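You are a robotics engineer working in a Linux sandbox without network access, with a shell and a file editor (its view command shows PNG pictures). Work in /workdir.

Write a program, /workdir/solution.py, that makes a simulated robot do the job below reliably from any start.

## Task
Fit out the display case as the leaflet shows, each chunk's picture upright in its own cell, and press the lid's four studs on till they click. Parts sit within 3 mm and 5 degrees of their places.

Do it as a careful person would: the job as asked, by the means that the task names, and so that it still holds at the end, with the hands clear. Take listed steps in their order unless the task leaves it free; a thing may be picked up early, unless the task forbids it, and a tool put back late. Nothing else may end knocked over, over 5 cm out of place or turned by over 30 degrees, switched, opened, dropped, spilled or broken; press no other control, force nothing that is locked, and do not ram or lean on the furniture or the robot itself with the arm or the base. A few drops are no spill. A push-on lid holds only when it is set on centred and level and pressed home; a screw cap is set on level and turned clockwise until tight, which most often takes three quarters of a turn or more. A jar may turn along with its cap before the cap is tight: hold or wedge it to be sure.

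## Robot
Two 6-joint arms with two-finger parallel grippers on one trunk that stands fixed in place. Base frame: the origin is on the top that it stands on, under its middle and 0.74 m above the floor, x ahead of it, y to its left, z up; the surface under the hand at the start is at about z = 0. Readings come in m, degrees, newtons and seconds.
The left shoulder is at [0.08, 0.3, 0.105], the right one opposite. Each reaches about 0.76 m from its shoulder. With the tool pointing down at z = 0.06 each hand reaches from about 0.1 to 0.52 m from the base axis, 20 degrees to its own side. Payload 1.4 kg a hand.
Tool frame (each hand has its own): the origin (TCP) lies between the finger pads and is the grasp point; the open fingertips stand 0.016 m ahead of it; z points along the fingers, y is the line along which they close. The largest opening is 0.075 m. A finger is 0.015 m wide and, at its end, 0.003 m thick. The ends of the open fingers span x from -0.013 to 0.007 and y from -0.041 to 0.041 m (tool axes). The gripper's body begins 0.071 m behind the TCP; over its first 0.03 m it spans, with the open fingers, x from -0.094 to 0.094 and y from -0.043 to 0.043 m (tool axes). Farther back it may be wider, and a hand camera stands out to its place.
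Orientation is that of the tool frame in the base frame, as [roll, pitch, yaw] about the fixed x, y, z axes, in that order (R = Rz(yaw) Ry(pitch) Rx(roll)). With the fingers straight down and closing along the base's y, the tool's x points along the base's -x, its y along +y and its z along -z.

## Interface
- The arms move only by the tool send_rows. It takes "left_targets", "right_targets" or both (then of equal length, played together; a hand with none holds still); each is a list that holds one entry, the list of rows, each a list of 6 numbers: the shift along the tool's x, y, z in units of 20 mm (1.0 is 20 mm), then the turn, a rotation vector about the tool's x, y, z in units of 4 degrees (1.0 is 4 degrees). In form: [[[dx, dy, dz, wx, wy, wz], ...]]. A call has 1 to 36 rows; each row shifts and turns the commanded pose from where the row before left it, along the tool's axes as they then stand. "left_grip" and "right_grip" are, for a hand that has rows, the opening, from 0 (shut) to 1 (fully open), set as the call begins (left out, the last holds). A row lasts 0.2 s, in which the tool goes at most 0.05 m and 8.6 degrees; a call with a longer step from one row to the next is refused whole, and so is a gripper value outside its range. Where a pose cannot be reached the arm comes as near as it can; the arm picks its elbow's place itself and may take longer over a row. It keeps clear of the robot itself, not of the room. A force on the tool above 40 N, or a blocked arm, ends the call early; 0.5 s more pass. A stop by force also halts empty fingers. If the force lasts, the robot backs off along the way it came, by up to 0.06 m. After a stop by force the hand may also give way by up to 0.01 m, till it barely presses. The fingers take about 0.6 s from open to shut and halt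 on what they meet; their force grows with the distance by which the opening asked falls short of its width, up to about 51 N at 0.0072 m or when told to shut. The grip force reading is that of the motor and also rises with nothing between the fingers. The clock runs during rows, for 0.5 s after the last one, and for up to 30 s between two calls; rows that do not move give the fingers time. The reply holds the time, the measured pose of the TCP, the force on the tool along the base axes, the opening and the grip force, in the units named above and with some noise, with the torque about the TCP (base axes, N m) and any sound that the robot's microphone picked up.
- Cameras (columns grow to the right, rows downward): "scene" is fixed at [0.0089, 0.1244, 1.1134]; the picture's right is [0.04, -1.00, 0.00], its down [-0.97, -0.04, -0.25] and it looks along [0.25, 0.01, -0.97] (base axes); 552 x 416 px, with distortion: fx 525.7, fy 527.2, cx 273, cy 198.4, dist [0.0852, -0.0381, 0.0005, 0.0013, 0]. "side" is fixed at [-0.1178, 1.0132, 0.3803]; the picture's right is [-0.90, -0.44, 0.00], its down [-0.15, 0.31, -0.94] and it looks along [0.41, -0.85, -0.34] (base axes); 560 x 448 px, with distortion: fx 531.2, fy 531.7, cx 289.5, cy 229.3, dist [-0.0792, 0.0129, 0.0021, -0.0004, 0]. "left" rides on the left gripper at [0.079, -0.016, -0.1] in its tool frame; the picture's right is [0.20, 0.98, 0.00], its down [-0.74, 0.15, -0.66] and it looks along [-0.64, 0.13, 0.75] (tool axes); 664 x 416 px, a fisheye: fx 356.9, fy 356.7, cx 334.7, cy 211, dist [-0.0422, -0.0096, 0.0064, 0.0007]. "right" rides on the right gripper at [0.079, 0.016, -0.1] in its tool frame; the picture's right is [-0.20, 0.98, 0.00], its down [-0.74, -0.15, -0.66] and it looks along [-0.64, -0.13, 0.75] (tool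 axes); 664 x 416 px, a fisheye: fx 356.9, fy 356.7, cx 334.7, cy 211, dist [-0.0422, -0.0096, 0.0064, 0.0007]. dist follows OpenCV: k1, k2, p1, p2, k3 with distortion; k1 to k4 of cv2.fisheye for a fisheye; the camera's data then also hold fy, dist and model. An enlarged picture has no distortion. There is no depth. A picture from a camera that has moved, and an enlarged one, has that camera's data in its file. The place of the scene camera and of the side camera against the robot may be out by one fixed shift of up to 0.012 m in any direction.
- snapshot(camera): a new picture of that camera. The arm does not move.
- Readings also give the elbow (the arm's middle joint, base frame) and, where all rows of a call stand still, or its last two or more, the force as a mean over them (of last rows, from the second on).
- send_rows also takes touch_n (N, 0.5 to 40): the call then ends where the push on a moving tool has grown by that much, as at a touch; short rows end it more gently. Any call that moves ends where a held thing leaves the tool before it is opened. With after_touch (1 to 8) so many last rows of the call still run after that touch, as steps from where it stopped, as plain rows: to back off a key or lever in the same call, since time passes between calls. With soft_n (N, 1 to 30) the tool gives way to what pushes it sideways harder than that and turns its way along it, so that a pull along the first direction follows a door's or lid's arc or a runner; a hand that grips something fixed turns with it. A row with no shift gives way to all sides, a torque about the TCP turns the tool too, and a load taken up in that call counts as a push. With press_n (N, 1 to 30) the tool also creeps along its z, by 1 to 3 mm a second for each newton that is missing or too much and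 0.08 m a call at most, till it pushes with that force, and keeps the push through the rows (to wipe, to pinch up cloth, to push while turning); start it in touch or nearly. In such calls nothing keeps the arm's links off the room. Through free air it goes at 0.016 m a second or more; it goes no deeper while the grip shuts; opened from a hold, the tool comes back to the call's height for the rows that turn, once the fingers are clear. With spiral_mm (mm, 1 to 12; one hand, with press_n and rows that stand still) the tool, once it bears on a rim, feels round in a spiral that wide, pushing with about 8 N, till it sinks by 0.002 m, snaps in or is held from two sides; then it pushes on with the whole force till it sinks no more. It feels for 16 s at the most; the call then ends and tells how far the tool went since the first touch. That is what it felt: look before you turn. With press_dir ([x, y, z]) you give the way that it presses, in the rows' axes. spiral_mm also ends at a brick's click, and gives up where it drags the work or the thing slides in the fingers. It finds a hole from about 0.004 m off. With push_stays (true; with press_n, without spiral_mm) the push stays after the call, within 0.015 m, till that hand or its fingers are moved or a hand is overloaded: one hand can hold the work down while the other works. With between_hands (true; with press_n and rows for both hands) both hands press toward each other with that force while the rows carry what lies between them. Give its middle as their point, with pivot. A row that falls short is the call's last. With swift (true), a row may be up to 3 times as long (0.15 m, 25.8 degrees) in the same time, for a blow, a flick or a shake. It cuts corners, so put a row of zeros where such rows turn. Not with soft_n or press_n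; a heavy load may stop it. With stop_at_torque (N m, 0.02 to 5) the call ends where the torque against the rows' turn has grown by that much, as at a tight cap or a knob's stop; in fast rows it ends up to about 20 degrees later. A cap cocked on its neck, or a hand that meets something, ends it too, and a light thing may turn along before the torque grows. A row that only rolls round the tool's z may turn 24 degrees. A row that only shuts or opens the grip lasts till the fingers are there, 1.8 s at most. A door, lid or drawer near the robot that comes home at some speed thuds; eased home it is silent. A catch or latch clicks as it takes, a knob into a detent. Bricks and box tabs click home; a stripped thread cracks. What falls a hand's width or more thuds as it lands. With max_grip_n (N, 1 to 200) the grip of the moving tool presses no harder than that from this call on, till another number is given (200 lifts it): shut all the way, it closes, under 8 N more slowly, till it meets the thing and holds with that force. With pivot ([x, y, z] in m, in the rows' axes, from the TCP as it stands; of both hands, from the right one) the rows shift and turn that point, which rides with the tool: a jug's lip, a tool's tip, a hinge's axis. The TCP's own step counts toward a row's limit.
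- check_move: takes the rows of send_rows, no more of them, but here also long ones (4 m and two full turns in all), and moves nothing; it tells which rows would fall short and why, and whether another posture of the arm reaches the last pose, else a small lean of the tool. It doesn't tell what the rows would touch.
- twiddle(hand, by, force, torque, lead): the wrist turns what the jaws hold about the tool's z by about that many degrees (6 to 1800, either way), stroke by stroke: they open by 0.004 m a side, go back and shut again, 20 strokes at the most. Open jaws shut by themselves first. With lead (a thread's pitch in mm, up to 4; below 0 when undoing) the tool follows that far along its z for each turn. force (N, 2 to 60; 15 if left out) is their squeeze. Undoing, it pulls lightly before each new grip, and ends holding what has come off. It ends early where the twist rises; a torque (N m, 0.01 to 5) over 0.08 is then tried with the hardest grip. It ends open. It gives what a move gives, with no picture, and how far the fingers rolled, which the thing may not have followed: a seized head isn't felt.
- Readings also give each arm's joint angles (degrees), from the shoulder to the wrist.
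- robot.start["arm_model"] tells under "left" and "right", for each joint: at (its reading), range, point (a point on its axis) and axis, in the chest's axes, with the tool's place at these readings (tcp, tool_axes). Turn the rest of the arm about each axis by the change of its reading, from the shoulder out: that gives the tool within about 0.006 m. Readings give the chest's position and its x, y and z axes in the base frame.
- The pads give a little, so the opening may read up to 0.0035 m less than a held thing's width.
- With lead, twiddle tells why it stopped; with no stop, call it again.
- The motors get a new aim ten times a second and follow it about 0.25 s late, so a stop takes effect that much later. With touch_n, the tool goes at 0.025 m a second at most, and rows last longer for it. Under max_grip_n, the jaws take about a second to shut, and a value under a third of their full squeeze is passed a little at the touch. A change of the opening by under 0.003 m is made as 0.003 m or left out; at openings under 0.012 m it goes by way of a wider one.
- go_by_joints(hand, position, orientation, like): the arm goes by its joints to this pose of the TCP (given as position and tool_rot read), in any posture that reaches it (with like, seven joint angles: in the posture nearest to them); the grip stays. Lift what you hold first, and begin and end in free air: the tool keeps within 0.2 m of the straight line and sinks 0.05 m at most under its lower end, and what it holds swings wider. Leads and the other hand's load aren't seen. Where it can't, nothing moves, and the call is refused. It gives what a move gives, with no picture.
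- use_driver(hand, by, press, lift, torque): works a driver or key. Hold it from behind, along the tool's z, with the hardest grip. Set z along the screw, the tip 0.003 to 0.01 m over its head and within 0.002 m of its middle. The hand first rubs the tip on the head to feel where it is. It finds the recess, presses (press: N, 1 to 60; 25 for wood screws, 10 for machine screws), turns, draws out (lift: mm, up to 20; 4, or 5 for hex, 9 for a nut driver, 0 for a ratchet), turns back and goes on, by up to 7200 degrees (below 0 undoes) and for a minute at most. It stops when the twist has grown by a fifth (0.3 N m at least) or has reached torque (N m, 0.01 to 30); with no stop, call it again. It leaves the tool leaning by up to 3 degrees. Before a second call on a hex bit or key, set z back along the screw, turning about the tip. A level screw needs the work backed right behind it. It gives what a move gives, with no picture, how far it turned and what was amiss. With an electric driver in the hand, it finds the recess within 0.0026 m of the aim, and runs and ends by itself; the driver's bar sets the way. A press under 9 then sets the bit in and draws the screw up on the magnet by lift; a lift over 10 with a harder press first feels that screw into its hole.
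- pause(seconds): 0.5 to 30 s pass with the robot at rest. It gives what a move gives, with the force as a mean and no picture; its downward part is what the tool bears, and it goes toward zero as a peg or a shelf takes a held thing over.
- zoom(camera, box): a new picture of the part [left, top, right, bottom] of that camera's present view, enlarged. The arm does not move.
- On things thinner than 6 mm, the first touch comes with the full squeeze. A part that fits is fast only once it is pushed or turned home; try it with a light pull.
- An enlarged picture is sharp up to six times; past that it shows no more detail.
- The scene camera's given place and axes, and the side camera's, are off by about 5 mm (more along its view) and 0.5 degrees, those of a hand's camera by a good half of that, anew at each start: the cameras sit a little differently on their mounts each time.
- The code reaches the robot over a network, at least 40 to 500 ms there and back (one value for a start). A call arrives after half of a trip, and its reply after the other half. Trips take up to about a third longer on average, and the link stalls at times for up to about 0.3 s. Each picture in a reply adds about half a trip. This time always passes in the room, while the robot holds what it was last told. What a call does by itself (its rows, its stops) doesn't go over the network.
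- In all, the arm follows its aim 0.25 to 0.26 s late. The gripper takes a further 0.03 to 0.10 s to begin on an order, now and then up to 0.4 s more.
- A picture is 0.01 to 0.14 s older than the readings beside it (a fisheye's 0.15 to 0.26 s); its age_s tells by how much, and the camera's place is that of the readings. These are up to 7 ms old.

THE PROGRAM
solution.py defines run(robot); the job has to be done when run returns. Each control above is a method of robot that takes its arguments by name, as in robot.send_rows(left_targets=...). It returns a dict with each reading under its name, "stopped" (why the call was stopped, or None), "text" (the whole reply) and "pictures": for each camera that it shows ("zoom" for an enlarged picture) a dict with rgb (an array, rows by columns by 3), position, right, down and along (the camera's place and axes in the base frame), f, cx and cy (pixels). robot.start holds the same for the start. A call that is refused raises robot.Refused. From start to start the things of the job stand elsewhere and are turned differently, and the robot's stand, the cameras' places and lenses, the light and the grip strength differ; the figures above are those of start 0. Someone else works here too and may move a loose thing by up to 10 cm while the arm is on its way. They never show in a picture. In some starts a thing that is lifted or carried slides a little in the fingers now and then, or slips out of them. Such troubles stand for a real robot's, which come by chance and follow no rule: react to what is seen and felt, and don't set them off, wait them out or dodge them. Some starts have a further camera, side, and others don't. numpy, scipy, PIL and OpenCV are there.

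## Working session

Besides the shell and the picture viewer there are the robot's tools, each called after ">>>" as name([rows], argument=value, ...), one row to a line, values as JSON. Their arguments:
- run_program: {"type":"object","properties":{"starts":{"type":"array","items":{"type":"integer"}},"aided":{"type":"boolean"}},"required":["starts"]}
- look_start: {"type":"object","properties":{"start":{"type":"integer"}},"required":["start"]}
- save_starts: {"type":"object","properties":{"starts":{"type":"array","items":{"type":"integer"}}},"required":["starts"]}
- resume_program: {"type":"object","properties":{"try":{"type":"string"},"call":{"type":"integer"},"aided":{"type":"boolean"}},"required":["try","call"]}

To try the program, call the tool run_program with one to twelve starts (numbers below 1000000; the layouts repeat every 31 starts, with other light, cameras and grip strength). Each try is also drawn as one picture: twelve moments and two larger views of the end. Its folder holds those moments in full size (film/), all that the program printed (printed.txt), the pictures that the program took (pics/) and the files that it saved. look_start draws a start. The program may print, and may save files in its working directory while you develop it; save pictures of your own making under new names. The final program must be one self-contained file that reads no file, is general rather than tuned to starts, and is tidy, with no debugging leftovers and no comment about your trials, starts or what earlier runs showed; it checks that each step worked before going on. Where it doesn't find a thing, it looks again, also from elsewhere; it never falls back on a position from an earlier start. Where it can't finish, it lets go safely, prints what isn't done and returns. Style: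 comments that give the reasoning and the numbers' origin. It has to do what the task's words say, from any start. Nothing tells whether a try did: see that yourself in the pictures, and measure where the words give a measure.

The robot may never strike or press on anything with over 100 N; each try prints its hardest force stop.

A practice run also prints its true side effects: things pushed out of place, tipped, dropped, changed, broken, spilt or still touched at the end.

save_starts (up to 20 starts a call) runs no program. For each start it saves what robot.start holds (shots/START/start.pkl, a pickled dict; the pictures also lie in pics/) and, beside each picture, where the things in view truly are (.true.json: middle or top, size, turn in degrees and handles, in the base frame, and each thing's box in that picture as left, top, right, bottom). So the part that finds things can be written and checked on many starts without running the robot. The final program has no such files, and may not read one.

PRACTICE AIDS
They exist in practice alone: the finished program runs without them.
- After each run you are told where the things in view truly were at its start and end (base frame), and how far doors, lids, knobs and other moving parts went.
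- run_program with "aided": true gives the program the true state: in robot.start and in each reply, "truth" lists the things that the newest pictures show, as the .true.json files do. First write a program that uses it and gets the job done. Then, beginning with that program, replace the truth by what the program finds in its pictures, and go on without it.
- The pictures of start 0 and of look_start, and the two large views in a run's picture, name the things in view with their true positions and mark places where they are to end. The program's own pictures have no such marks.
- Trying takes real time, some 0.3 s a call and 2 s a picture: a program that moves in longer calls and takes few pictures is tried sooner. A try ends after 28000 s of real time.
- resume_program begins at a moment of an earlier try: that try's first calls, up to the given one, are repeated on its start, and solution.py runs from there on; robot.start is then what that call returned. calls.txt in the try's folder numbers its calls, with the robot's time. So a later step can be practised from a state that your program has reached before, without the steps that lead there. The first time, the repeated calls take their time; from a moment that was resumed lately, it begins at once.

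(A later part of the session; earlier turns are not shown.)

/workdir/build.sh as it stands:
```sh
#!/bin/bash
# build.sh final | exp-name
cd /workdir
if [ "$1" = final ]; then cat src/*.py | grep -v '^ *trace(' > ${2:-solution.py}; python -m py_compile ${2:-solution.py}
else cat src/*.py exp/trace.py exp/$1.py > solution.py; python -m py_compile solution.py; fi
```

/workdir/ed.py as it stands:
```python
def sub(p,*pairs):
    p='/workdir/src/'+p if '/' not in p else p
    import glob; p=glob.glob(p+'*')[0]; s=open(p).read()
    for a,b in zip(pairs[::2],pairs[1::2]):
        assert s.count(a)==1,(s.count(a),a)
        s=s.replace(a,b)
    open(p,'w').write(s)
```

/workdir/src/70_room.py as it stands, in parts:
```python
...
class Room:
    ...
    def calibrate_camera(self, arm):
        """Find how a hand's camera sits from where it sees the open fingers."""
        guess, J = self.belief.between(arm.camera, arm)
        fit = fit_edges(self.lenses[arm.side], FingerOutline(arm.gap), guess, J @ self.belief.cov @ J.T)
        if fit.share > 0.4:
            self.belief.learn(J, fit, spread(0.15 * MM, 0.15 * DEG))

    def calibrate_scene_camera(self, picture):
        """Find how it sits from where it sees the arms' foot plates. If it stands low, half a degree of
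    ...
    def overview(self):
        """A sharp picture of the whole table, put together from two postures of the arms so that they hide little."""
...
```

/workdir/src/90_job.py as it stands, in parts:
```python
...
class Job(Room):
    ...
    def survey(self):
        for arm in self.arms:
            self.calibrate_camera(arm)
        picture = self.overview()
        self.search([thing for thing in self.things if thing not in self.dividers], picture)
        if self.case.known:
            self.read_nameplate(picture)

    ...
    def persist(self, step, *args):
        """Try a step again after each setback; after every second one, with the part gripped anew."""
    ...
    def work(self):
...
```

```bash
cd /workdir && cat src/90_job.py | tail -n +421
```

```text
        self.see_load(arm, picture)

    def line_up(self, arm, seat, height, tolerance):
        """Hold the part that high over its seat, looking and correcting until it is within the tolerance."""
        part = arm.load
        for attempt in range(6):
            arm.settle(self.tool_at(part, seat, height))
            self.see_both(arm)
            off = self.off_seat(part, seat)
            trace("line up", as_six(inverse(seat) @ inverse(part.site.T) @ part.T) / U_, np.abs(off[:, :2]).max() / MM)
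            if np.abs(off[:, :2]).max() < tolerance + attempt * 0.25 * MM:
                return
        raise Setback(f"the {part.name} could not be lined up")

    def bring(self, arm):
        """Carry the held part to over the handiest of its seats."""
        part, costs = arm.load, []
        for seat in part.seats:
            T = np.array([self.tool_at(part, seat), over(self.tool_at(part, seat), part.depth)])
            costs.append(arm.strain(T).sum())
            if np.isfinite(costs[-1]):
                room = self.clearance(arm, joints_for(arm.side, T), arm.gap + 4 * MM, without=[part], beside=[])
                costs[-1] += 2 * (np.maximum(1 - room / [3 * MM, 0.02], 0) ** 2).sum()
        for k in np.argsort(costs):
            T = self.tool_at(part, part.seats[k])
            if costs[k] < 16 and self.may_go(arm, T, over(T, part.depth)):
                self.travel(arm, joints_for(arm.side, over(T, part.depth)))
                self.see_both(arm)
                return part.seats[k]
        raise Setback(f"the {part.name} cannot be fitted as it is held")

    def press(self, arm, force, commands=(), **options):
        down = unit((inverse(arm.command) @ arm.commands_near([shifted(arm.T, -5 * MM * UP)])[0])[:3, 3])
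        arm.send([*commands] + [arm.command] * (3 if commands else 7), press_n=force, press_dir=down.tolist(), **options)
        if force > 4:       # the joints stay wound up; eased off at once, they would overshoot and pull
            self.press(arm, force / 2.8)

    def wiggle(self, arm, size, rows, sink=0.0):
        """Commands that rub the held part's ends to and fro, each at its own pace, so that each passes over
        its slot or pin. The joints' friction swallows up to 2 mm of each stroke."""
        part, poses = arm.load, []
        for k in range(1, rows + 1):
            one, other, lengthwise = size * min((k + 3) / 16, 1, (rows - k) / 4) * np.sin(np.array([1.57, 1.1, 0.45]) * k)
            change = standing(lengthwise, (one + other) / 2, (one - other) / (2 * part.shape.high[0]), -sink * (k / rows) ** 0.6)
            poses.append(part.T @ change @ inverse(part.local))
        self.case.loosen([MM, MM, 0], [0, 0, 0.3 * DEG])
        return arm.commands_near(poses)

    def threading(self, arm, seat, size):
        """Commands that lead a divider into its slots, the end nearer to the hand first."""
        part, poses = arm.load, []
        end, span = -np.sign(inverse(part.local)[0, 3]), 2 * part.shape.high[0]
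        for k in range(1, int(THREADING[-1, 0]) + 1):
            along, *heights = (np.interp(k, THREADING[:, 0], keys) * MM for keys in THREADING.T[1:4])
            swings = [np.interp(k, THREADING[:, 0], keys) * size * np.sin(1.25 * k) for keys in THREADING.T[4:]]
            T = standing(end * along, np.mean(swings), end * (swings[1] - swings[0]) / span, DIVIDER_HEIGHT + np.mean(heights))
            poses.append(self.tool_at(part, seat @ T @ pose(R=about(1, end * (heights[0] - heights[1]) / span))))
        self.case.loosen([MM, MM, 0], [0, 0, 0.3 * DEG])
        return arm.commands_near(poses)

    def let_go(self, arm):
        part = arm.load
        part.ride_on(part.site)         # before the hand comes free and springs aside
        arm.load = None
        arm.grip(arm.gap + 6 * MM if part in self.dividers + self.chunks else part.lie.opening)
        part.loosen(MM, MM / part.shape.radius)
        if part in self.chunks:
            part.assume(self.case, part.seat, [0.1, 0.1, 0.1 * MM], [0.1 * DEG, 0.1 * DEG, 1.0])
        arm.withdraw(part.depth)

    def height_over(self, part, seat):
        return self.off_seat(part, seat)[:, 2].mean()

    def slot_in(self, arm, seat, depth):
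        """For a divider, which goes that deep into its slots with half a millimetre to spare, and for the lid, which
        goes over its pins. The first stretch is slow: an end that ran ahead would tip the part and jam it."""
        part = arm.load
        for size in np.array([1.5, 2, 2.5, 3.5]) * MM:
            self.line_up(arm, seat, depth + 6 * MM, 1.2 * MM)
            if part in self.dividers:
                arm.send(self.threading(arm, seat, size + 1.5 * MM))
            else:
                arm.move(self.tool_at(part, seat, depth + 2 * MM), free=False)
                arm.send(self.wiggle(arm, size, 36, sink=8 * MM))
            trace("shallow", as_six(inverse(seat) @ inverse(self.case.T) @ part.T) / U_)
            self.press(arm, 4, self.wiggle(arm, 1.5 * MM, 18))
            self.see_both(arm)
            trace("after wiggle", as_six(inverse(seat) @ inverse(self.case.T) @ part.T) / U_)
            if self.height_over(part, seat) < 0.29 * depth:         # with one end stuck on top, it would be half
                return self.press(arm, 12)
            if part in self.dividers:
                self.level(arm, seat @ pose((0, 6 * MM, depth)))
            else:                   # higher up, the sheet's edges stand out against the mat again
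                arm.move(shifted(arm.T, 0.02 * UP), step=0.008)
                self.see_both(arm)
        raise Setback(f"the {part.name} did not go down into its seat")

    def level(self, arm, rest):
        """Press a divider that may have tipped in the fingers down just beside its seat, where it comes to lie level."""
        part = arm.load
        sunk = max(-self.height_over(part, rest), 0) + 5 * MM
        arm.move(shifted(arm.T, 2 * sunk * UP), self.tool_at(part, rest, sunk), step=0.008)
        self.press(arm, 6, [arm.command] * 12)
        part.loosen([MM, 0, 2 * MM], [0, 6 * DEG, 0])
        trace("level", as_six(inverse(rest) @ inverse(self.case.T) @ part.T) / U_)
        part.assume(part.site, rest, [0.1, 0.1, 0.3 * MM], [1.0, 0.1 * DEG, 1.0])
        arm.move(shifted(arm.T, 6 * MM * UP))

    def set_in(self, arm, seat):
        """Lower a chunk into its cell. If it drifts as it touches down, aim off by that and try again."""
        part, drift = arm.load, np.zeros(3)
        arm.move(self.tool_at(part, seat, part.depth))
        self.see_both(arm)
        arm.move(self.tool_at(part, seat, part.depth), self.tool_at(part, seat, 6 * MM))
        for _ in range(3):
            self.line_up(arm, shifted(seat, -drift), 2.5 * MM, 1 * MM)
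            self.press(arm, 2)
            if abs(self.height_over(part, seat)) > 6 * MM:
                break
            part.loosen([0, 0, MM], 0)          # the floor tells its height better than the size of its picture does
            part.assume(self.case, seat, [0.1, 0.1, 0.2 * MM], 1.0)
            self.see_both(arm)
            off = self.off_seat(part, seat) * [1, 1, 0]
            trace("down", as_six(inverse(seat) @ inverse(part.site.T) @ part.T) / U_)
            if np.abs(off).max() < 1.3 * MM:
                return
            drift += 0.6 * off.mean(0)
        if np.abs(self.off_seat(part, seat)).max() > 3 * MM:
            raise Setback(f"the {part.name} did not come down on its place")

    def has_clicked(self, part):
        """The studs go on in their order, so the clicks heard so far tell which are home."""
        return part in self.studs[:max(sum(arm.clicks for arm in self.arms), 0)]

    def click_on(self, arm, seat):
        """On top of its pin a stud stands 8.5 mm over its seat; slipped over it, 3.5 mm. Either is known to about 2 mm."""
        stud = arm.load
        for _ in range(3):
            arm.move(self.tool_at(stud, seat, 0.028))       # from this high, all of the pin shows
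            self.see_both(arm)
            self.line_up(arm, seat, 0.013, 0.5 * MM)
            arm.move(self.tool_at(stud, seat, 0.010), free=False)
            self.press(arm, 3)
            trace("touch", as_six(inverse(seat) @ inverse(stud.site.T) @ stud.T) / U_)
            if self.height_over(stud, seat) > 4.5 * MM:
                self.press(arm, 8, spiral_mm=6)         # the soft joints swallow half of that
                self.case.loosen([2 * MM, 2 * MM, 0], [0, 0, 0.6 * DEG])
            trace("sought", as_six(inverse(seat) @ inverse(stud.site.T) @ stud.T) / U_)
            if self.height_over(stud, seat) < 6 * MM or self.has_clicked(stud):
                return self.press(arm, 20)          # pushed much harder, it slides in the fingers
            arm.move(shifted(arm.T, 0.012 * UP))
        raise Setback(f"the {stud.name} did not go over its pin")

    def press_home(self, stud):
        """Press a stud that needs more than a grip can give with the shut fingertips, as upright as may be."""
        tools = stud.site.T @ stud.seat @ stud.lie.grips
        costs = np.array([self.rate(stud, arm, tools, stud.depth, 0) + 3 * stud.lie.costs for arm in self.arms])
        k, g = np.unravel_index(costs.argmin(), costs.shape)
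        if np.isinf(costs[k, g]):
            raise Setback(f"no hand can press the {stud.name}")
        arm, R = self.arms[k], tools[g, :3, :3]
        tip = np.array([np.clip(0.75 - 60 * R[2, 0], -4, 5), 0, 15.5]) * MM       # their lowest point

        def tool(height):
            return pose(carry(stud.site.T @ stud.seat, (0.016 + height) * UP) - R @ tip, R)

        self.travel(arm, joints_for(arm.side, tool(0.03)), 0)
        self.sight_part(arm, stud)
        if length(apart(stud.site.T, stud.T)[:2]) > 8 * MM or stud.lie is not stud.upright:
            stud.fitted = False
            raise Setback(f"the {stud.name} is not on its pin")
        for _ in range(2):
            arm.settle(tool(9 * MM))
            self.sight(self.case, self.picture(arm.side))
        self.press(arm, 4)
        trace("thumb", apart(tool(0), arm.T) / U_)
        for leeway in 4 * MM, 7 * MM:
            if not self.has_clicked(stud) and length(apart(tool(2 * MM), arm.T)[:3]) < leeway:
                self.press(arm, 30)
        arm.move(shifted(arm.T, 0.03 * UP))
        if not self.has_clicked(stud):
            raise Setback(f"the {stud.name} did not click")

    def lid_is_down(self, picture, seat):
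        """From above its height shows poorly, so see whether it fits better down on the rim or up on the pins."""
        fits = []
        for height, slack in (0, 1.5 * MM), (PIN_TOP - RIM, 8 * MM):
            cov = spread([slack, slack, MM], [0.5 * DEG, 0.5 * DEG, slack / 0.2])
            self.lid.reset(self.case, shifted(seat, height * UP), cov)
            fits.append(self.fit(self.lid, picture, cov))
        down, up = fits
        return down.share > 0.55 and down.count > up.count

    def check_seated(self, arm, part, seat):
        picture = self.picture(arm.side)
        self.sight(self.case, picture)
        if part is self.lid:
            sits = self.lid_is_down(picture, seat)
        else:       # the hand has felt a divider or stud go home, so a poor view of them is no cause for doubt
            seen = self.track(part, picture) or part not in self.chunks
            sits = self.has_clicked(part) or (seen and (np.abs(self.off_seat(part, seat)) < part.tolerance).all())
        trace("left", self, part, seat)
        if not sits:
            raise Setback(f"the {part.name} does not sit in its place")

    def place(self, part):
        if part in self.dividers and part.parent is self.rack:
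            part.known = True
            self.regroup()
        arm = self.fetch(part)
        seat = self.bring(arm)
        if part in self.chunks:
            self.set_in(arm, seat)
        elif part in self.studs:
            self.click_on(arm, seat)
        else:
            self.slot_in(arm, seat, PIN_TOP - RIM if part is self.lid else DIVIDER_HEIGHT)
        self.let_go(arm)
        self.check_seated(arm, part, seat)
        part.fitted = True
        if part not in self.chunks:         # its seat holds it more exactly than it can be seen
            part.reset(part.site, seat, spread([0.3 * MM, 0.3 * MM, 2 * MM if part in self.studs else 0], 0.2 * DEG))
        if part in self.dividers:
            part.known = False
            self.regroup()

    def inspect_chunks(self):
        """Before the lid goes on, look the chunks over; one that has strayed from its place is to be set anew."""
        unseen = list(self.chunks)
        for _ in range(3):
            picture, shown = self.look_from_elsewhere(np.array([carry(chunk.T, CHUNK_HEIGHT * UP) for chunk in unseen]))
            if picture is None:
                return
            self.sight(self.case, picture)
            for chunk in list(itertools.compress(unseen, shown)):
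                if self.track(chunk, picture):
                    unseen.remove(chunk)
                    off = apart(chunk.seat, chunk.local)
                    trace("inspected", chunk.name, off / U_)
                    chunk.fitted = length(off[:2]) < 2.7 * MM and abs(off[5]) < 4.5 * DEG
            if not unseen:
                return

    def install(self, part):
        if not part.fitted and not self.has_clicked(part):
            self.place(part)
        if part in self.studs and not self.has_clicked(part):
            self.press_home(part)

    # ---- getting over setbacks

    def back_off(self):
        """Raise the hands, and note if one has lost what it held."""
        for arm in self.arms:
            if arm.has_lost_load():
                arm.load.rest_at(standing(*arm.load.T[:2, 3]), 0.1, 1.0, arm.load.upright)
                arm.load.known, arm.load = False, None
            if arm.T[2, 3] < CARRY_HEIGHT - 0.02:
                with contextlib.suppress(Setback):
                    arm.withdraw(0.03)

    def persist(self, step, *args):
        """Try a step again after each setback; after every second one, with the part gripped anew."""
        for attempt in range(16):
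            try:
                if attempt:
                    self.back_off()
                for arm in self.arms:
                    if arm.load and attempt % 2 == 0:
                        self.set_aside(arm)
                return step(*args)
            except (Setback, self.robot.Refused) as setback:
                reason = str(setback)
                trace("setback", reason, self)
        raise Setback(reason)

    def work(self):
        self.persist(self.survey)
        self.persist(self.find_front)
        for part in self.parts:
            if part is self.lid:
                self.persist(self.inspect_chunks)
                for chunk in self.chunks:
                    self.persist(self.install, chunk)
            self.persist(self.install, part)

    def finish(self):
        """Let go of anything still held, fold the arms away, and tell what is left to do."""
        for arm in self.arms:
            with contextlib.suppress(Setback):
                self.persist(self.park, arm)
        return [part.name for part in self.parts if not (self.has_clicked(part) if part in self.studs else part.fitted)]


def run(robot):
    job = Job(robot)
    try:
        job.work()
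    except Setback as setback:
        print(f"Giving up: {setback}.")
        job.back_off()
    undone = job.finish()
    print("Not fitted: " + ", ".join(undone) if undone else "The display case is fitted out and its studs have clicked.")
```

```bash
cd /workdir && cat f3.py q7.py; cat exp/e5.py; cat exp/trace.py | head -120; cat sm.sh ev.sh
```

```text
from f1 import *
import dev,os
class R: pass
FL=[]
def tr(kind,*a):
    if kind=='fit': FL.append('%s %.2f'%(a[0].name[:3],a[4].share))
    elif kind=='nameplate': FL.append('NP %.2f'%a[2])
def mkjob(s):
    dev.trace=tr
    f=sorted(glob.glob(f'runs/*_start{s}/over.pkl')); r=R()
    if f:
        d=pickle.load(open(f[-1],'rb')); m=Picture.__new__(Picture); m.__dict__=d['mos']; m.rgb=m.rgb.astype('float32')
    else:
        d=pickle.load(open(f'runs/010_start{s}/log.pkl','rb')); m=load(s); m.camera='scene'; m.shows_arms=False
    r.start=d['start']; job=Job(r)
    for a,q in zip(job.arms,d['q']): a.q=q
    job.mat=mat_bounds(m); job.m=m
    miss=[t.name for t in job.things if t not in job.dividers and not job.find(t,m)]; job.read_nameplate(m)
    return job,miss
def one(s):
    t0=time.time(); FL.clear(); job,miss=mkjob(s); T=truth(s%31) if s<31 else job.robot.start['truth']
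    E=np.array([(t.T[:2,3]-x['centre'][:2])/MM for t in job.chunks+[job.case,job.lid] if t.known for x in T if x['name'].split()[0 if 'chunk' in t.name else -1]==t.name.split()[0]])
    return f'{s} {time.time()-t0:.0f}s miss {miss} err {E.mean(0).round()} +-{np.abs(E-E.mean(0)).max():.0f} '+' '.join(f for f in FL if float(f.split()[1])<2)
if __name__=='__main__':
    from multiprocessing import Pool
    cv2.setNumThreads(1)
    for l in Pool(2).imap(one,map(int,sys.argv[1:])): print(l)
from f3 import *
def one(s):
    d=pickle.load(open(sorted(glob.glob(f'runs/*_start{s}/over.pkl'))[-1],'rb')); m=Picture.__new__(Picture); m.__dict__=d['mos']; m.rgb=m.rgb.astype('float32')
    out=f'{s:3d}'; r=R(); r.start=d['start']; L=[]
    dev.trace=lambda k,*a: L.append(a) if k=='plates' else None
    job=Job(r); job.mat=mat_bounds(m); th=[]
    for t in [job.case,job.lid,job.rack]:
        x=[x for x in d['start']['truth'] if x['name'].split()[-1]==t.name or (t is job.rack and x['name']=='long divider')]
        if x and job.find(t,m): th.append((t,x[0]))
    err=lambda: ' '.join('%2.0f'%(length(t.T[:2,3]-x['centre'][:2])/MM) for t,x in th)
    out+=' before '+err(); y0=job.mat[0,1]
    job.calibrate_scene_camera(job.lenses['scene']); m.T=job.cameras['scene'].T; b=mat_bounds(m)
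    return s%31,out+' after '+err()+' share %.2f n %3d'%L[0][:2]+' wall %.3f -> %.3f back %.3f'%(y0,b[0,1],b[1,0])
if __name__=='__main__':
    from multiprocessing import Pool
    cv2.setNumThreads(1)
    for _,l in sorted(Pool(2).map(one,map(int,sys.argv[1:]))): print(l.replace('0.','.'))
import traceback
_run=run
def run(robot):
    try: _run(robot); log('DONE')
    except Exception: log(traceback.format_exc())
import pickle, time, os
LIMIT=3300
np.set_printoptions(precision=2, suppress=True, linewidth=250)
U_=np.r_[[MM]*3,[DEG]*3]
_st={'n':0,'t0':time.time(),'calls':0,'pics':[]}
def log(*a):
    with open('log.txt','a') as f: print('%4d %3d'%(time.time()-_st['t0'],_st['calls']),*a,file=f)
def trace(kind,*a):
    if time.time()-_st['t0']>LIMIT: raise TimeoutError('too long')
    if kind=='send':
        side,n,opt,r=a; _st['calls']+=1; _st['truth']=r.get('truth',_st.get('truth'))
        extra=[l for l in r['text'].split('\n') if not l.startswith(('left_','right_','clock','chest','left joints','right joints'))]
        log('  send',side[0],n,{k:(round(v,2) if isinstance(v,float) else v) for k,v in opt.items() if k!='press_dir'},np.array(r[side+'_position'])/MM,'F',r.get(side+'_mean force',r[side+'_contact_force']),'gap',r[side+'_finger_gap'],r['stopped'] or '',*extra)
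    elif kind=='overview':
        job,m=a; d=dict(m.__dict__); d['rgb']=np.clip(m.rgb,0,255).astype('uint8')
        pickle.dump({'start':job.robot.start,'q':[x.q for x in job.arms],'mos':d,'mat':job.mat},open('over.pkl','wb'))
    elif kind=='setback':
        dump(a[1])
        import traceback; log('SETBACK#%d'%_st['dumps'],a[0],'@',' '.join(f.name for f in traceback.extract_tb(__import__('sys').exc_info()[2])[1:]))
    elif kind=='left':
        job,part,seat=a; t=''
        c=tr('disp'); key=part.name[:5] if part not in job.studs+[job.lid] else 'press' if part in job.studs else 'clear'
        key='red' if key.startswith('red') else key
        if c and tr(key):
            C=standing(*c[0][0][:2],c[0][1]*DEG)@inverse(job.case.T)@part.site.T@seat; b=min(tr(key),key=lambda x:length(x[0]-C[:3,3]))
            t='TRUE %s yaw %.0f tilt %s'%((carry(inverse(C),b[0])/MM).round(1),(b[1]-yaw_of(C)/DEG+90)%180-90,b[2])
        log('LEFT',part.name,(as_six(inverse(seat)@inverse(part.site.T)@part.T)/U_).round(1),'max %.1f'%(np.abs(job.off_seat(part,seat)).max()/MM),t)
    elif kind=='found':
        job,t=a
        if t.handled: log('FOUND',t.name,[k for k in ('upright','flat','on_side','on_head','cornered') if getattr(t,k,0) is t.lie],carry(t.T,t.shape.middle)/MM,'z',t.T[:3,2],'x',t.T[:3,0],'TRUE',sorted(tr(t.name[:3] if t not in job.studs else 'press'),key=lambda x:length(x[0]-t.T[:3,3]))[:1])
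    elif kind=='measured':
        job,thing,cam,fit,doubt=a; arm=cam.parent
        if arm in job.arms:
            with open('meas.pkl','ab') as f: pickle.dump(dict(n=_st['n'],name=thing.name,side=arm.side,q=arm.q,load=arm.load and arm.load.name,held=job.hand_of(thing) is arm,parent=getattr(thing.parent,'name',None),G=fit.T,info=fit.information,pull=fit.pull,guess=inverse(cam.T)@thing.T,doubt=doubt,T=thing.T,cam=cam.local,err=arm.error.copy(),truth=_st.get('truth'),share=fit.share,F=arm.reply[arm.side+'_contact_force']),f)
    elif kind=='picture':
        _st['calls']+=1; a[0].n=len(_st['pics']); _st['pics'].append(0)
    elif kind=='fit':
        thing,pics,guess,cov,fit,others=a; _st['n']+=1
        log('  fit#%d'%_st['n'],thing.name,pics[0].camera,len(pics),'share %.2f n %d'%(fit.share,fit.count),'d',as_six(inverse(guess)@fit.T)/U_,'sd',np.sqrt(np.diag(fit.cov))/U_)
        ims=[]
        for pic in pics:
            im=np.ascontiguousarray((255*(np.clip(pic.rgb[...,::-1],0,255)/255)**0.75).astype('uint8'))
            for T,col in ((guess,(0,0,255)),(fit.T,(0,255,255))):
                if isinstance(thing.shape,Chunk): X=np.vstack([circle(.0135,.019,30),line((-.007,-.0106,.019),(.007,-.0106,.019),2*MM)[:,:3]])
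                else: X=thing.shape.outline(pic,T,others)[0] if T is fit.T else thing.shape.corners
                for uv in pic.project(carry(T,X)): cv2.circle(im,tuple(np.int32(np.clip(uv,-1e4,1e4)*16)),9,col,-1,cv2.LINE_AA,4)
            if pic.width>700:
                c=np.clip(pic.project(fit.T[:3,3]).astype(int)-[300,220],0,[pic.width-600,pic.height-440]); im=im[c[1]:c[1]+440,c[0]:c[0]+600]
            ims.append(cv2.imencode('.jpg',im,[1,88])[1])
        with open('fits.pkl','ab') as f: pickle.dump((_st['n'],thing.name,ims,[getattr(p,'n',0) if p.width<700 else -1 for p in pics],guess,fit.T,cov,[({k:getattr(getattr(s,'knob',s),k) for k in ('faces','materials','middle','radius')} if s is not LID else None,T) for s,T in others if length(carry(T,s.middle)-fit.T[:3,3])<s.radius+thing.shape.radius+.15],fit.share),f)
    else: log(kind,*a)
def dump(job):
    M=job.belief.members; idx=lambda m: None if m is None else -1 if m is job.belief else M.index(m)
    S=[{k:(idx(v) if k in('parent','load') else v) for k,v in m.__dict__.items() if k in('parent','load','local','error','q','gap','known','fitted','command','reading','handled','shunned')} for m in M]
    for s,m in zip(S,M):
        if getattr(m,'lie',None): s['lie_name']=[k for k in ('upright','flat','on_side','on_head','cornered') if getattr(m,k,0) is m.lie][0]
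    _st['dumps']=_st.get('dumps',0)+1
    pickle.dump({'S':S,'cov':job.belief.cov,'mat':job.mat,'truth':_st.get('truth')},open('state%d.pkl'%_st['dumps'],'wb'))
def tr(name): return [(t['centre'],t['yaw'],t['tilt']) for t in _st['truth'] or [] if t['name'].startswith(name)]
#!/bin/bash
# sm.sh run-prefix : setbacks etc.
for d in runs/$1*; do echo "== $d $(tail -1 $d/log.txt | cut -c1-100)"; grep -h "SETBACK\|heard\|Error\|DONE\|stopped in${2:+\\|$2}" $d/log.txt | sed 's/  */ /g; s/send \(.\) .*gap [0-9.]*/\1/; s/; the commanded.*//; s/(the readings.*//' | cut -c1-150 | awk '{k=$0; sub(/^ *[0-9]+ [0-9]+ (SETBACK#[0-9]+)?/,"",k); if(k!=p)print; p=k}' | head -${3:-25}; done
#!/bin/bash
for d in runs/$1*; do echo "== $d $(tail -2 $d/log.txt | tr '\n' ' ' | sed 's/.*  *\([0-9]* DONE\)/\1/' | cut -c1-120)"; grep -h "DROP\|SETB\|dragged\|heard\|stopped in${2:+\\|$2}" $d/log.txt | sed 's/  */ /g; s/^ *[0-9]* //; s/send \(.\) .*gap [0-9.]*/\1/; s/; the commanded.*//; s/ install place//; s/divider//; s/\(\.[0-9]\)[0-9]\([] ]\)/\1\2/g; s/ x \[[^]]*\]//' | awk '{k=$0; sub(/^ *[0-9]+ (SETBACK#[0-9]+)?/,"",k); if(k!=p && !(p~/DROP/ && k~/held up|thud/) && k!~/^ *. heard: thud *$/)print; if(k!~/thud/)p=k}' | cut -c1-140 | head -${3:-25}; done
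```

```bash
cd /workdir && python - <<'E'
from ed import sub
sub('90','''    def survey(self):
        for arm in self.arms:
            self.calibrate_camera(arm)
        picture = self.overview()''','''    def survey(self):
        picture = self.overview()''',
'''    def work(self):
        self.persist(self.survey)''','''    def work(self):
        self.calibrate_scene_camera(self.lenses["scene"])
        for arm in self.arms:
            self.calibrate_camera(arm)
        self.persist(self.survey)''')
E
sed -i 's/    for a,q in zip(job.arms,d\[.q.\]): a.q=q/    job.calibrate_scene_camera(job.lenses["scene"]); m.T=job.cameras["scene"].T\n&/' f3.py
./build.sh e5; cat dev.py | head -20; export OMP_NUM_THREADS=1; python f3.py 76 3 73 6; sed -n 1,170p src/45_find.py
```

```text
import glob,pickle,sys,json,time
import numpy as np
np.set_printoptions(precision=4, suppress=True, linewidth=200)
def trace(*a): pass
for _f in sorted(glob.glob('/workdir/src/*.py')): exec(compile(open(_f).read(),_f,'exec'))
from mont import mont
U=U_=np.r_[[MM]*3,[DEG]*3]
def draw(pic,shape,T,others=(),z=2,im=None,col=None):
    if im is None: im=cv2.resize((255*(pic.rgb[...,::-1]/255)**0.75).astype('uint8'),None,fx=z,fy=z,interpolation=cv2.INTER_CUBIC)
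    if isinstance(shape,Chunk): X=np.vstack([circle(.0135,.019,40),line((-.007,-.0106,.019),(.007,-.0106,.019),MM)[:,:3]]); st=np.ones((len(X),1))
    else: X,n,st=shape.outline(pic,T,others)
    for uv,s in zip(pic.project(carry(T,X)),st):
        cv2.circle(im,tuple(np.int32(((uv+.5)*z-.5)*16)),12,col or ((0,255,255) if s.any() else (255,255,0)),-1,cv2.LINE_AA,4)
    return im
76 18s miss ['leaflet'] err [-1. -1.] +-1 cas 0.80 cas 0.11 lea 0.12 lea 0.10 rac 0.77 rac 0.55 red 0.94 yel 0.76 blu 0.93 blu 0.09 pin 0.90 gre 0.64 bla 0.86 ora 0.79 pur 0.91 lid 0.53 lid 0.19 lid 0.20 lid 0.01 lid 0.01 lid 0.01 stu 0.56 stu 0.79 stu 0.61 stu 0.39 stu 0.39 stu 0.55 stu 0.51 stu 0.00 stu 0.44 stu 0.51 stu 0.39 stu 0.51 stu 0.00 stu 0.44 stu 0.51 stu 0.08
3 17s miss [] err [-1.  0.] +-1 cas 0.76 cas 0.12 lea 0.80 lea 0.24 rac 0.85 rac 0.64 red 0.90 yel 0.61 blu 0.89 pin 0.84 gre 0.85 bla 0.80 ora 0.75 pur 0.87 lid 0.86 lid 0.01 stu 0.85 stu 0.76 stu 0.76 stu 0.50 stu 0.50 stu 0.50 stu 0.00 stu 0.15 stu 0.17 stu 0.15 stu 0.50 stu 0.00 stu 0.15 stu 0.15 stu 0.15 stu 0.15
73 17s miss ['red chunk', 'yellow chunk', 'pink chunk', 'green chunk', 'black chunk', 'purple chunk'] err [ 2. -8.] +-2 cas 0.39 cas 0.84 lea 0.98 lea 0.67 rac 0.92 rac 0.70 blu 0.75 ora 0.72 lid 0.52 lid 0.81 stu 1.00 stu 1.00 stu 1.00 stu 0.75 stu 0.75 stu 0.69 stu 0.74 stu 0.68
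6 18s miss [] err [ 0. -0.] +-1 cas 0.79 cas 0.07 lea 1.00 lea 1.00 rac 0.87 rac 0.62 red 0.91 yel 0.73 blu 0.90 pin 0.85 gre 0.79 bla 0.79 ora 0.72 pur 0.87 lid 1.00 stu 0.98 stu 1.00 stu 0.98 stu 1.00 stu 0.98 stu 0.82 stu 0.82 stu 0.14
# ---------------------------------------------------------------- finding things anywhere in a picture

TABLE = np.array([[-0.08, -0.85], [0.8, 0.9]])      # corners of all that the arms could reach


def mosaic(whole, tiles, scale=2.6):
    """One sharp picture from enlarged parts of a camera's view, each exposed like the whole view."""
    result = copy.copy(whole)
    result.model, result.width, result.height = None, int(whole.width * scale), int(whole.height * scale)
    result.focal, result.centre = whole.focal * scale * 0.96, (whole.centre + 0.5) * scale - 0.5
    pixels = np.stack(np.meshgrid(np.arange(result.width), np.arange(result.height)), -1)
    uv = whole.project(result.rays(pixels))
    result.rgb = whole.sample(uv) * whole.inside(uv, 0)[..., None]
    for tile in tiles:
        corners = result.project(tile.rays([[2, 2], [tile.width - 2, tile.height - 2]]))
        (left, top), (right, bottom) = np.maximum(corners, 0).astype(int)
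        part = slice(top, bottom), slice(left, right)
        sharp = tile.sample(tile.project(result.rays(pixels[part])))
        result.rgb[part] = sharp * np.median((result.rgb[part] + 1) / (sharp + 1), (0, 1))
    return result


def from_above(picture, z, pitch, area=TABLE, broadly=False):
    """A grid of points at height z, their tints with the picture's colour cast taken out, and which show."""
    x, y = (np.arange(low, high, pitch) for low, high in area.T)
    points = np.stack(np.broadcast_arrays(x[:, None], y[None], z), -1)
    uv = picture.pixel(points)
    some = tint(picture.rgb[::8, ::8]).reshape(-1, 3)
    greenest = some[np.argsort(np.abs(some[:, :2] - TINTS[MAT, :2] + 0.1).sum(1))[:len(some) // 4]]
    tints, shows, mat = tint(picture.sample(uv)), picture.inside(uv), np.median(greenest, 0)
    # The light also changes from place to place; the mat round about tells how. But glare on the mat
    # does not lie on wood or paper, so in looking for those it is heeded only broadly and by half.
    window, share = (0.8, 0.5) if broadly else (0.15, 1.0)
    weight = likeness(tints, mat, (0.07, 0.1, 0.6)) * shows
    sums = cv2.blur(np.dstack([(tints - mat) * weight[..., None], weight]), (int(window / pitch),) * 2)
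    return points, tints - share * (mat + sums[..., :3] / (sums[..., 3:] + 0.03) - TINTS[MAT]), shows


def likeness(tints, to, leeway):
    return np.exp(-0.5 * (((tints - to) / leeway) ** 2).sum(-1))


def mat_like(tints):
    return np.clip((-0.04 - tints[..., 0]) / 0.1, 0, 1) * (np.abs(tints[..., 1] - TINTS[MAT, 1]) < 0.3)


def not_mat(tints):
    return 1 - likeness(tints, TINTS[MAT], (0.11, 0.17, 0.9))


def wood_like(tints):
    return np.clip((tints[..., 0] - 0.08) / 0.15, 0, 1) * np.clip((-0.1 - tints[..., 1]) / 0.12, 0, 1)


def pine_like(tints):
    return likeness(tints, TINTS[PINE], (0.15, 0.18, 0.4))


def brass_like(tints):
    return np.clip((-0.38 - tints[..., 1]) / 0.25, 0, 1) * (np.abs(tints[..., 0] - 0.15) < 0.35)


def pale(tints):
    return np.clip((tints[..., 2] - 4.5) / 0.3, 0, 1) * np.clip((tints[..., 0] + 0.18) / 0.06, 0, 1)


def within(x, y, half_x, half_y):
    return (np.abs(x) < half_x) & (np.abs(y) < half_y)


def between(r, inner, outer):
    return (r >= inner) & (r < outer)


# A stencil lists what a thing looks like from above: (a test of the tint, a region in mm, its weight).

def case_stencil(x, y):
    rim = within(x, y, 146, 72) & ~within(x, y, 133, 59)
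    return [(wood_like, rim, 0.5), (not_mat, rim, 0.6), (pale, rim, -0.5), (pale, within(x, y, 125, 50), 0.3),
            (not_mat, within(x, y, 165, 90) & ~within(x, y, 150, 76), -0.5)]


def rack_stencil(x, y):
    tops = within(x, y, 137, 3.5) | (within(x, (y + 16) % 32 - 16, 63, 3.5) & between(y, -112, 0))
    around = within(x, y + 48, 165, 90) & ~within(x, y, 142, 10) & ~within(x, y + 48, 70, 66)
    return [(wood_like, tops, 0.7), (wood_like, within(x, y + 48, 52, 58), 0.3), (wood_like, around, -0.7)]


def slat_stencil(half_x, half_y, x, y):
    slat, around = within(x, y, half_x, half_y), within(x, y, half_x + 12, half_y + 13) & ~within(x, y, half_x + 3, half_y + 4)
    return [(pine_like, slat, 1.0), (pine_like, around, -0.8), (mat_like, slat, -0.5)]


def leaflet_stencil(x, y):
    beside = within(x, np.abs(y) - 230, 10, 14)
    return [(pale, within(x - 8, y, 6, 208), 1.0), (pale, within(x + 12, y, 10, 215), -1.0), (pale, beside, -0.7),
            (mat_like, within(x + 12, y, 10, 215), 0.3), (mat_like, within(x - 45, y, 35, 120), -1.0)]


def brass_stencil(x, y):
    r = np.hypot(x, y)
    around = between(r, 16, 22)
    return [(brass_like, r < 9, 0.6), (not_mat, r < 7, 0.4), (brass_like, around, -0.5), (not_mat, around, -0.4)]


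def chunk_stencil(x, y):
    r = np.hypot(x, y)
    return [(not_mat, r < 15, 1.0), (mat_like, r < 6, -0.3), (not_mat, between(r, 22, 27), -0.8)]


def sweep(picture, stencil, z, half, pitch, yaws=(0.0,), area=TABLE):
    """Slide and turn a stencil (reaching half metres each way) over the view from above.
    Gives the poses where it fits at all, the best first."""
    points, tints, shows = from_above(picture, z, pitch, area, broadly=half > 0.05)
    flat = level_grid(int(half / pitch), pitch / MM, 0).transpose(1, 0, 2)
    layers, best, best_yaw = {}, np.full(shows.shape, -9.0, np.float32), np.zeros(shows.shape)
    for yaw in yaws:
        x, y, _ = np.moveaxis(flat @ about(2, yaw), -1, 0)
        score = 0
        for test, region, weight in stencil(x, y):
            if test not in layers:
                layers[test] = (test(tints) * shows).astype(np.float32)
            score = score + cv2.filter2D(layers[test], -1, region * weight / region.sum(), borderType=cv2.BORDER_CONSTANT)
        best_yaw[score > best] = yaw
        best = np.maximum(best, score)
    apart_by = np.ones((2 * int(min(half / 2, 0.03) / pitch) + 1,) * 2, np.uint8)
    peaks = (best == cv2.dilate(best, apart_by)) & (best > 0.2)
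    return [standing(*points[peaks][k, :2], best_yaw[peaks][k]) for k in np.argsort(-best[peaks])[:80]]


@functools.lru_cache(2)
def chunks_in(picture, *area):
    """For each lump of the right size, the best first: how well which chunk's picture matches, where and at what turn."""
    chunks, found = [Chunk(colour) for colour in CHUNKS], []
    for lump in sweep(picture, chunk_stencil, CHUNK_HEIGHT / 2, 0.027, 3 * MM, area=np.reshape(area, (2, 2)))[:40]:
        matches = [chunk.search(picture, inverse(picture.T) @ lump, 0.013, np.arange(0, 360, 12) * DEG) for chunk in chunks]
        k = np.argmax([score for _, score in matches])
        T, score = matches[k]
        if score > 0.65:
            found.append((score, chunks[k].colour, picture.project(carry(T, CHUNK_HEIGHT * UP)), yaw_of(picture.T @ T)))
    return sorted(found, key=lambda one: -one[0])


def lid_yaw(picture, knob):
    """The turn about the knob at which the sheet's outline shows the most haze, and how much that is."""
    points, tints, shows = from_above(picture, LID_THICKNESS, 1.5 * MM, knob[:2] + np.array([[-0.19], [0.19]]))
    plain = shows & (likeness(tints, TINTS[MAT] + Lid.HAZE, (0.14, 0.3, 0.7)) > 0.4)
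    haze = np.where(plain, tints @ [0.7, 1.0, 0.3], np.nan)
    yaws = np.arange(180) * DEG
    outward = np.cross(LID.edges[:, 3:], UP)

    def along_outline(beyond):
        at = (LID.edges[:, :3] + beyond * outward) @ about(2, -yaws) + knob - points[0, 0]
        return haze[tuple(np.moveaxis(np.rint(at[..., :2] / (1.5 * MM)).astype(int), -1, 0))]

    steps = np.mean([along_outline(-d * MM) - along_outline(d * MM) for d in (4, 6, 8)], 0)
    score = np.nansum(np.clip(steps, -0.06, 0.06), 1) / (np.isfinite(steps).sum(1) + 60) / 0.06
    return yaws[score.argmax()], score.max()


def mat_bounds(picture):
    """How far the mat reaches: [[least x, least y], [most x, most y]]."""
    points, tints, shows = from_above(picture, 0, 4 * MM)
    mat = shows & (likeness(tints, TINTS[MAT], (0.06, 0.06, 0.3)) > 0.4)
    seen = points[cv2.morphologyEx(np.uint8(mat), cv2.MORPH_OPEN, np.ones((9, 9))) > 0][:, :2]
    # Where an edge is hidden, the mat still reaches past the right arm's foot plate and measures 0.8 by 1.22 m.
    low = np.minimum(np.percentile(seen, 0.3, 0), [-0.03, -0.43])
    return np.array([low, np.maximum(np.percentile(seen, 99.7, 0), low + [0.78, 1.2])])
```

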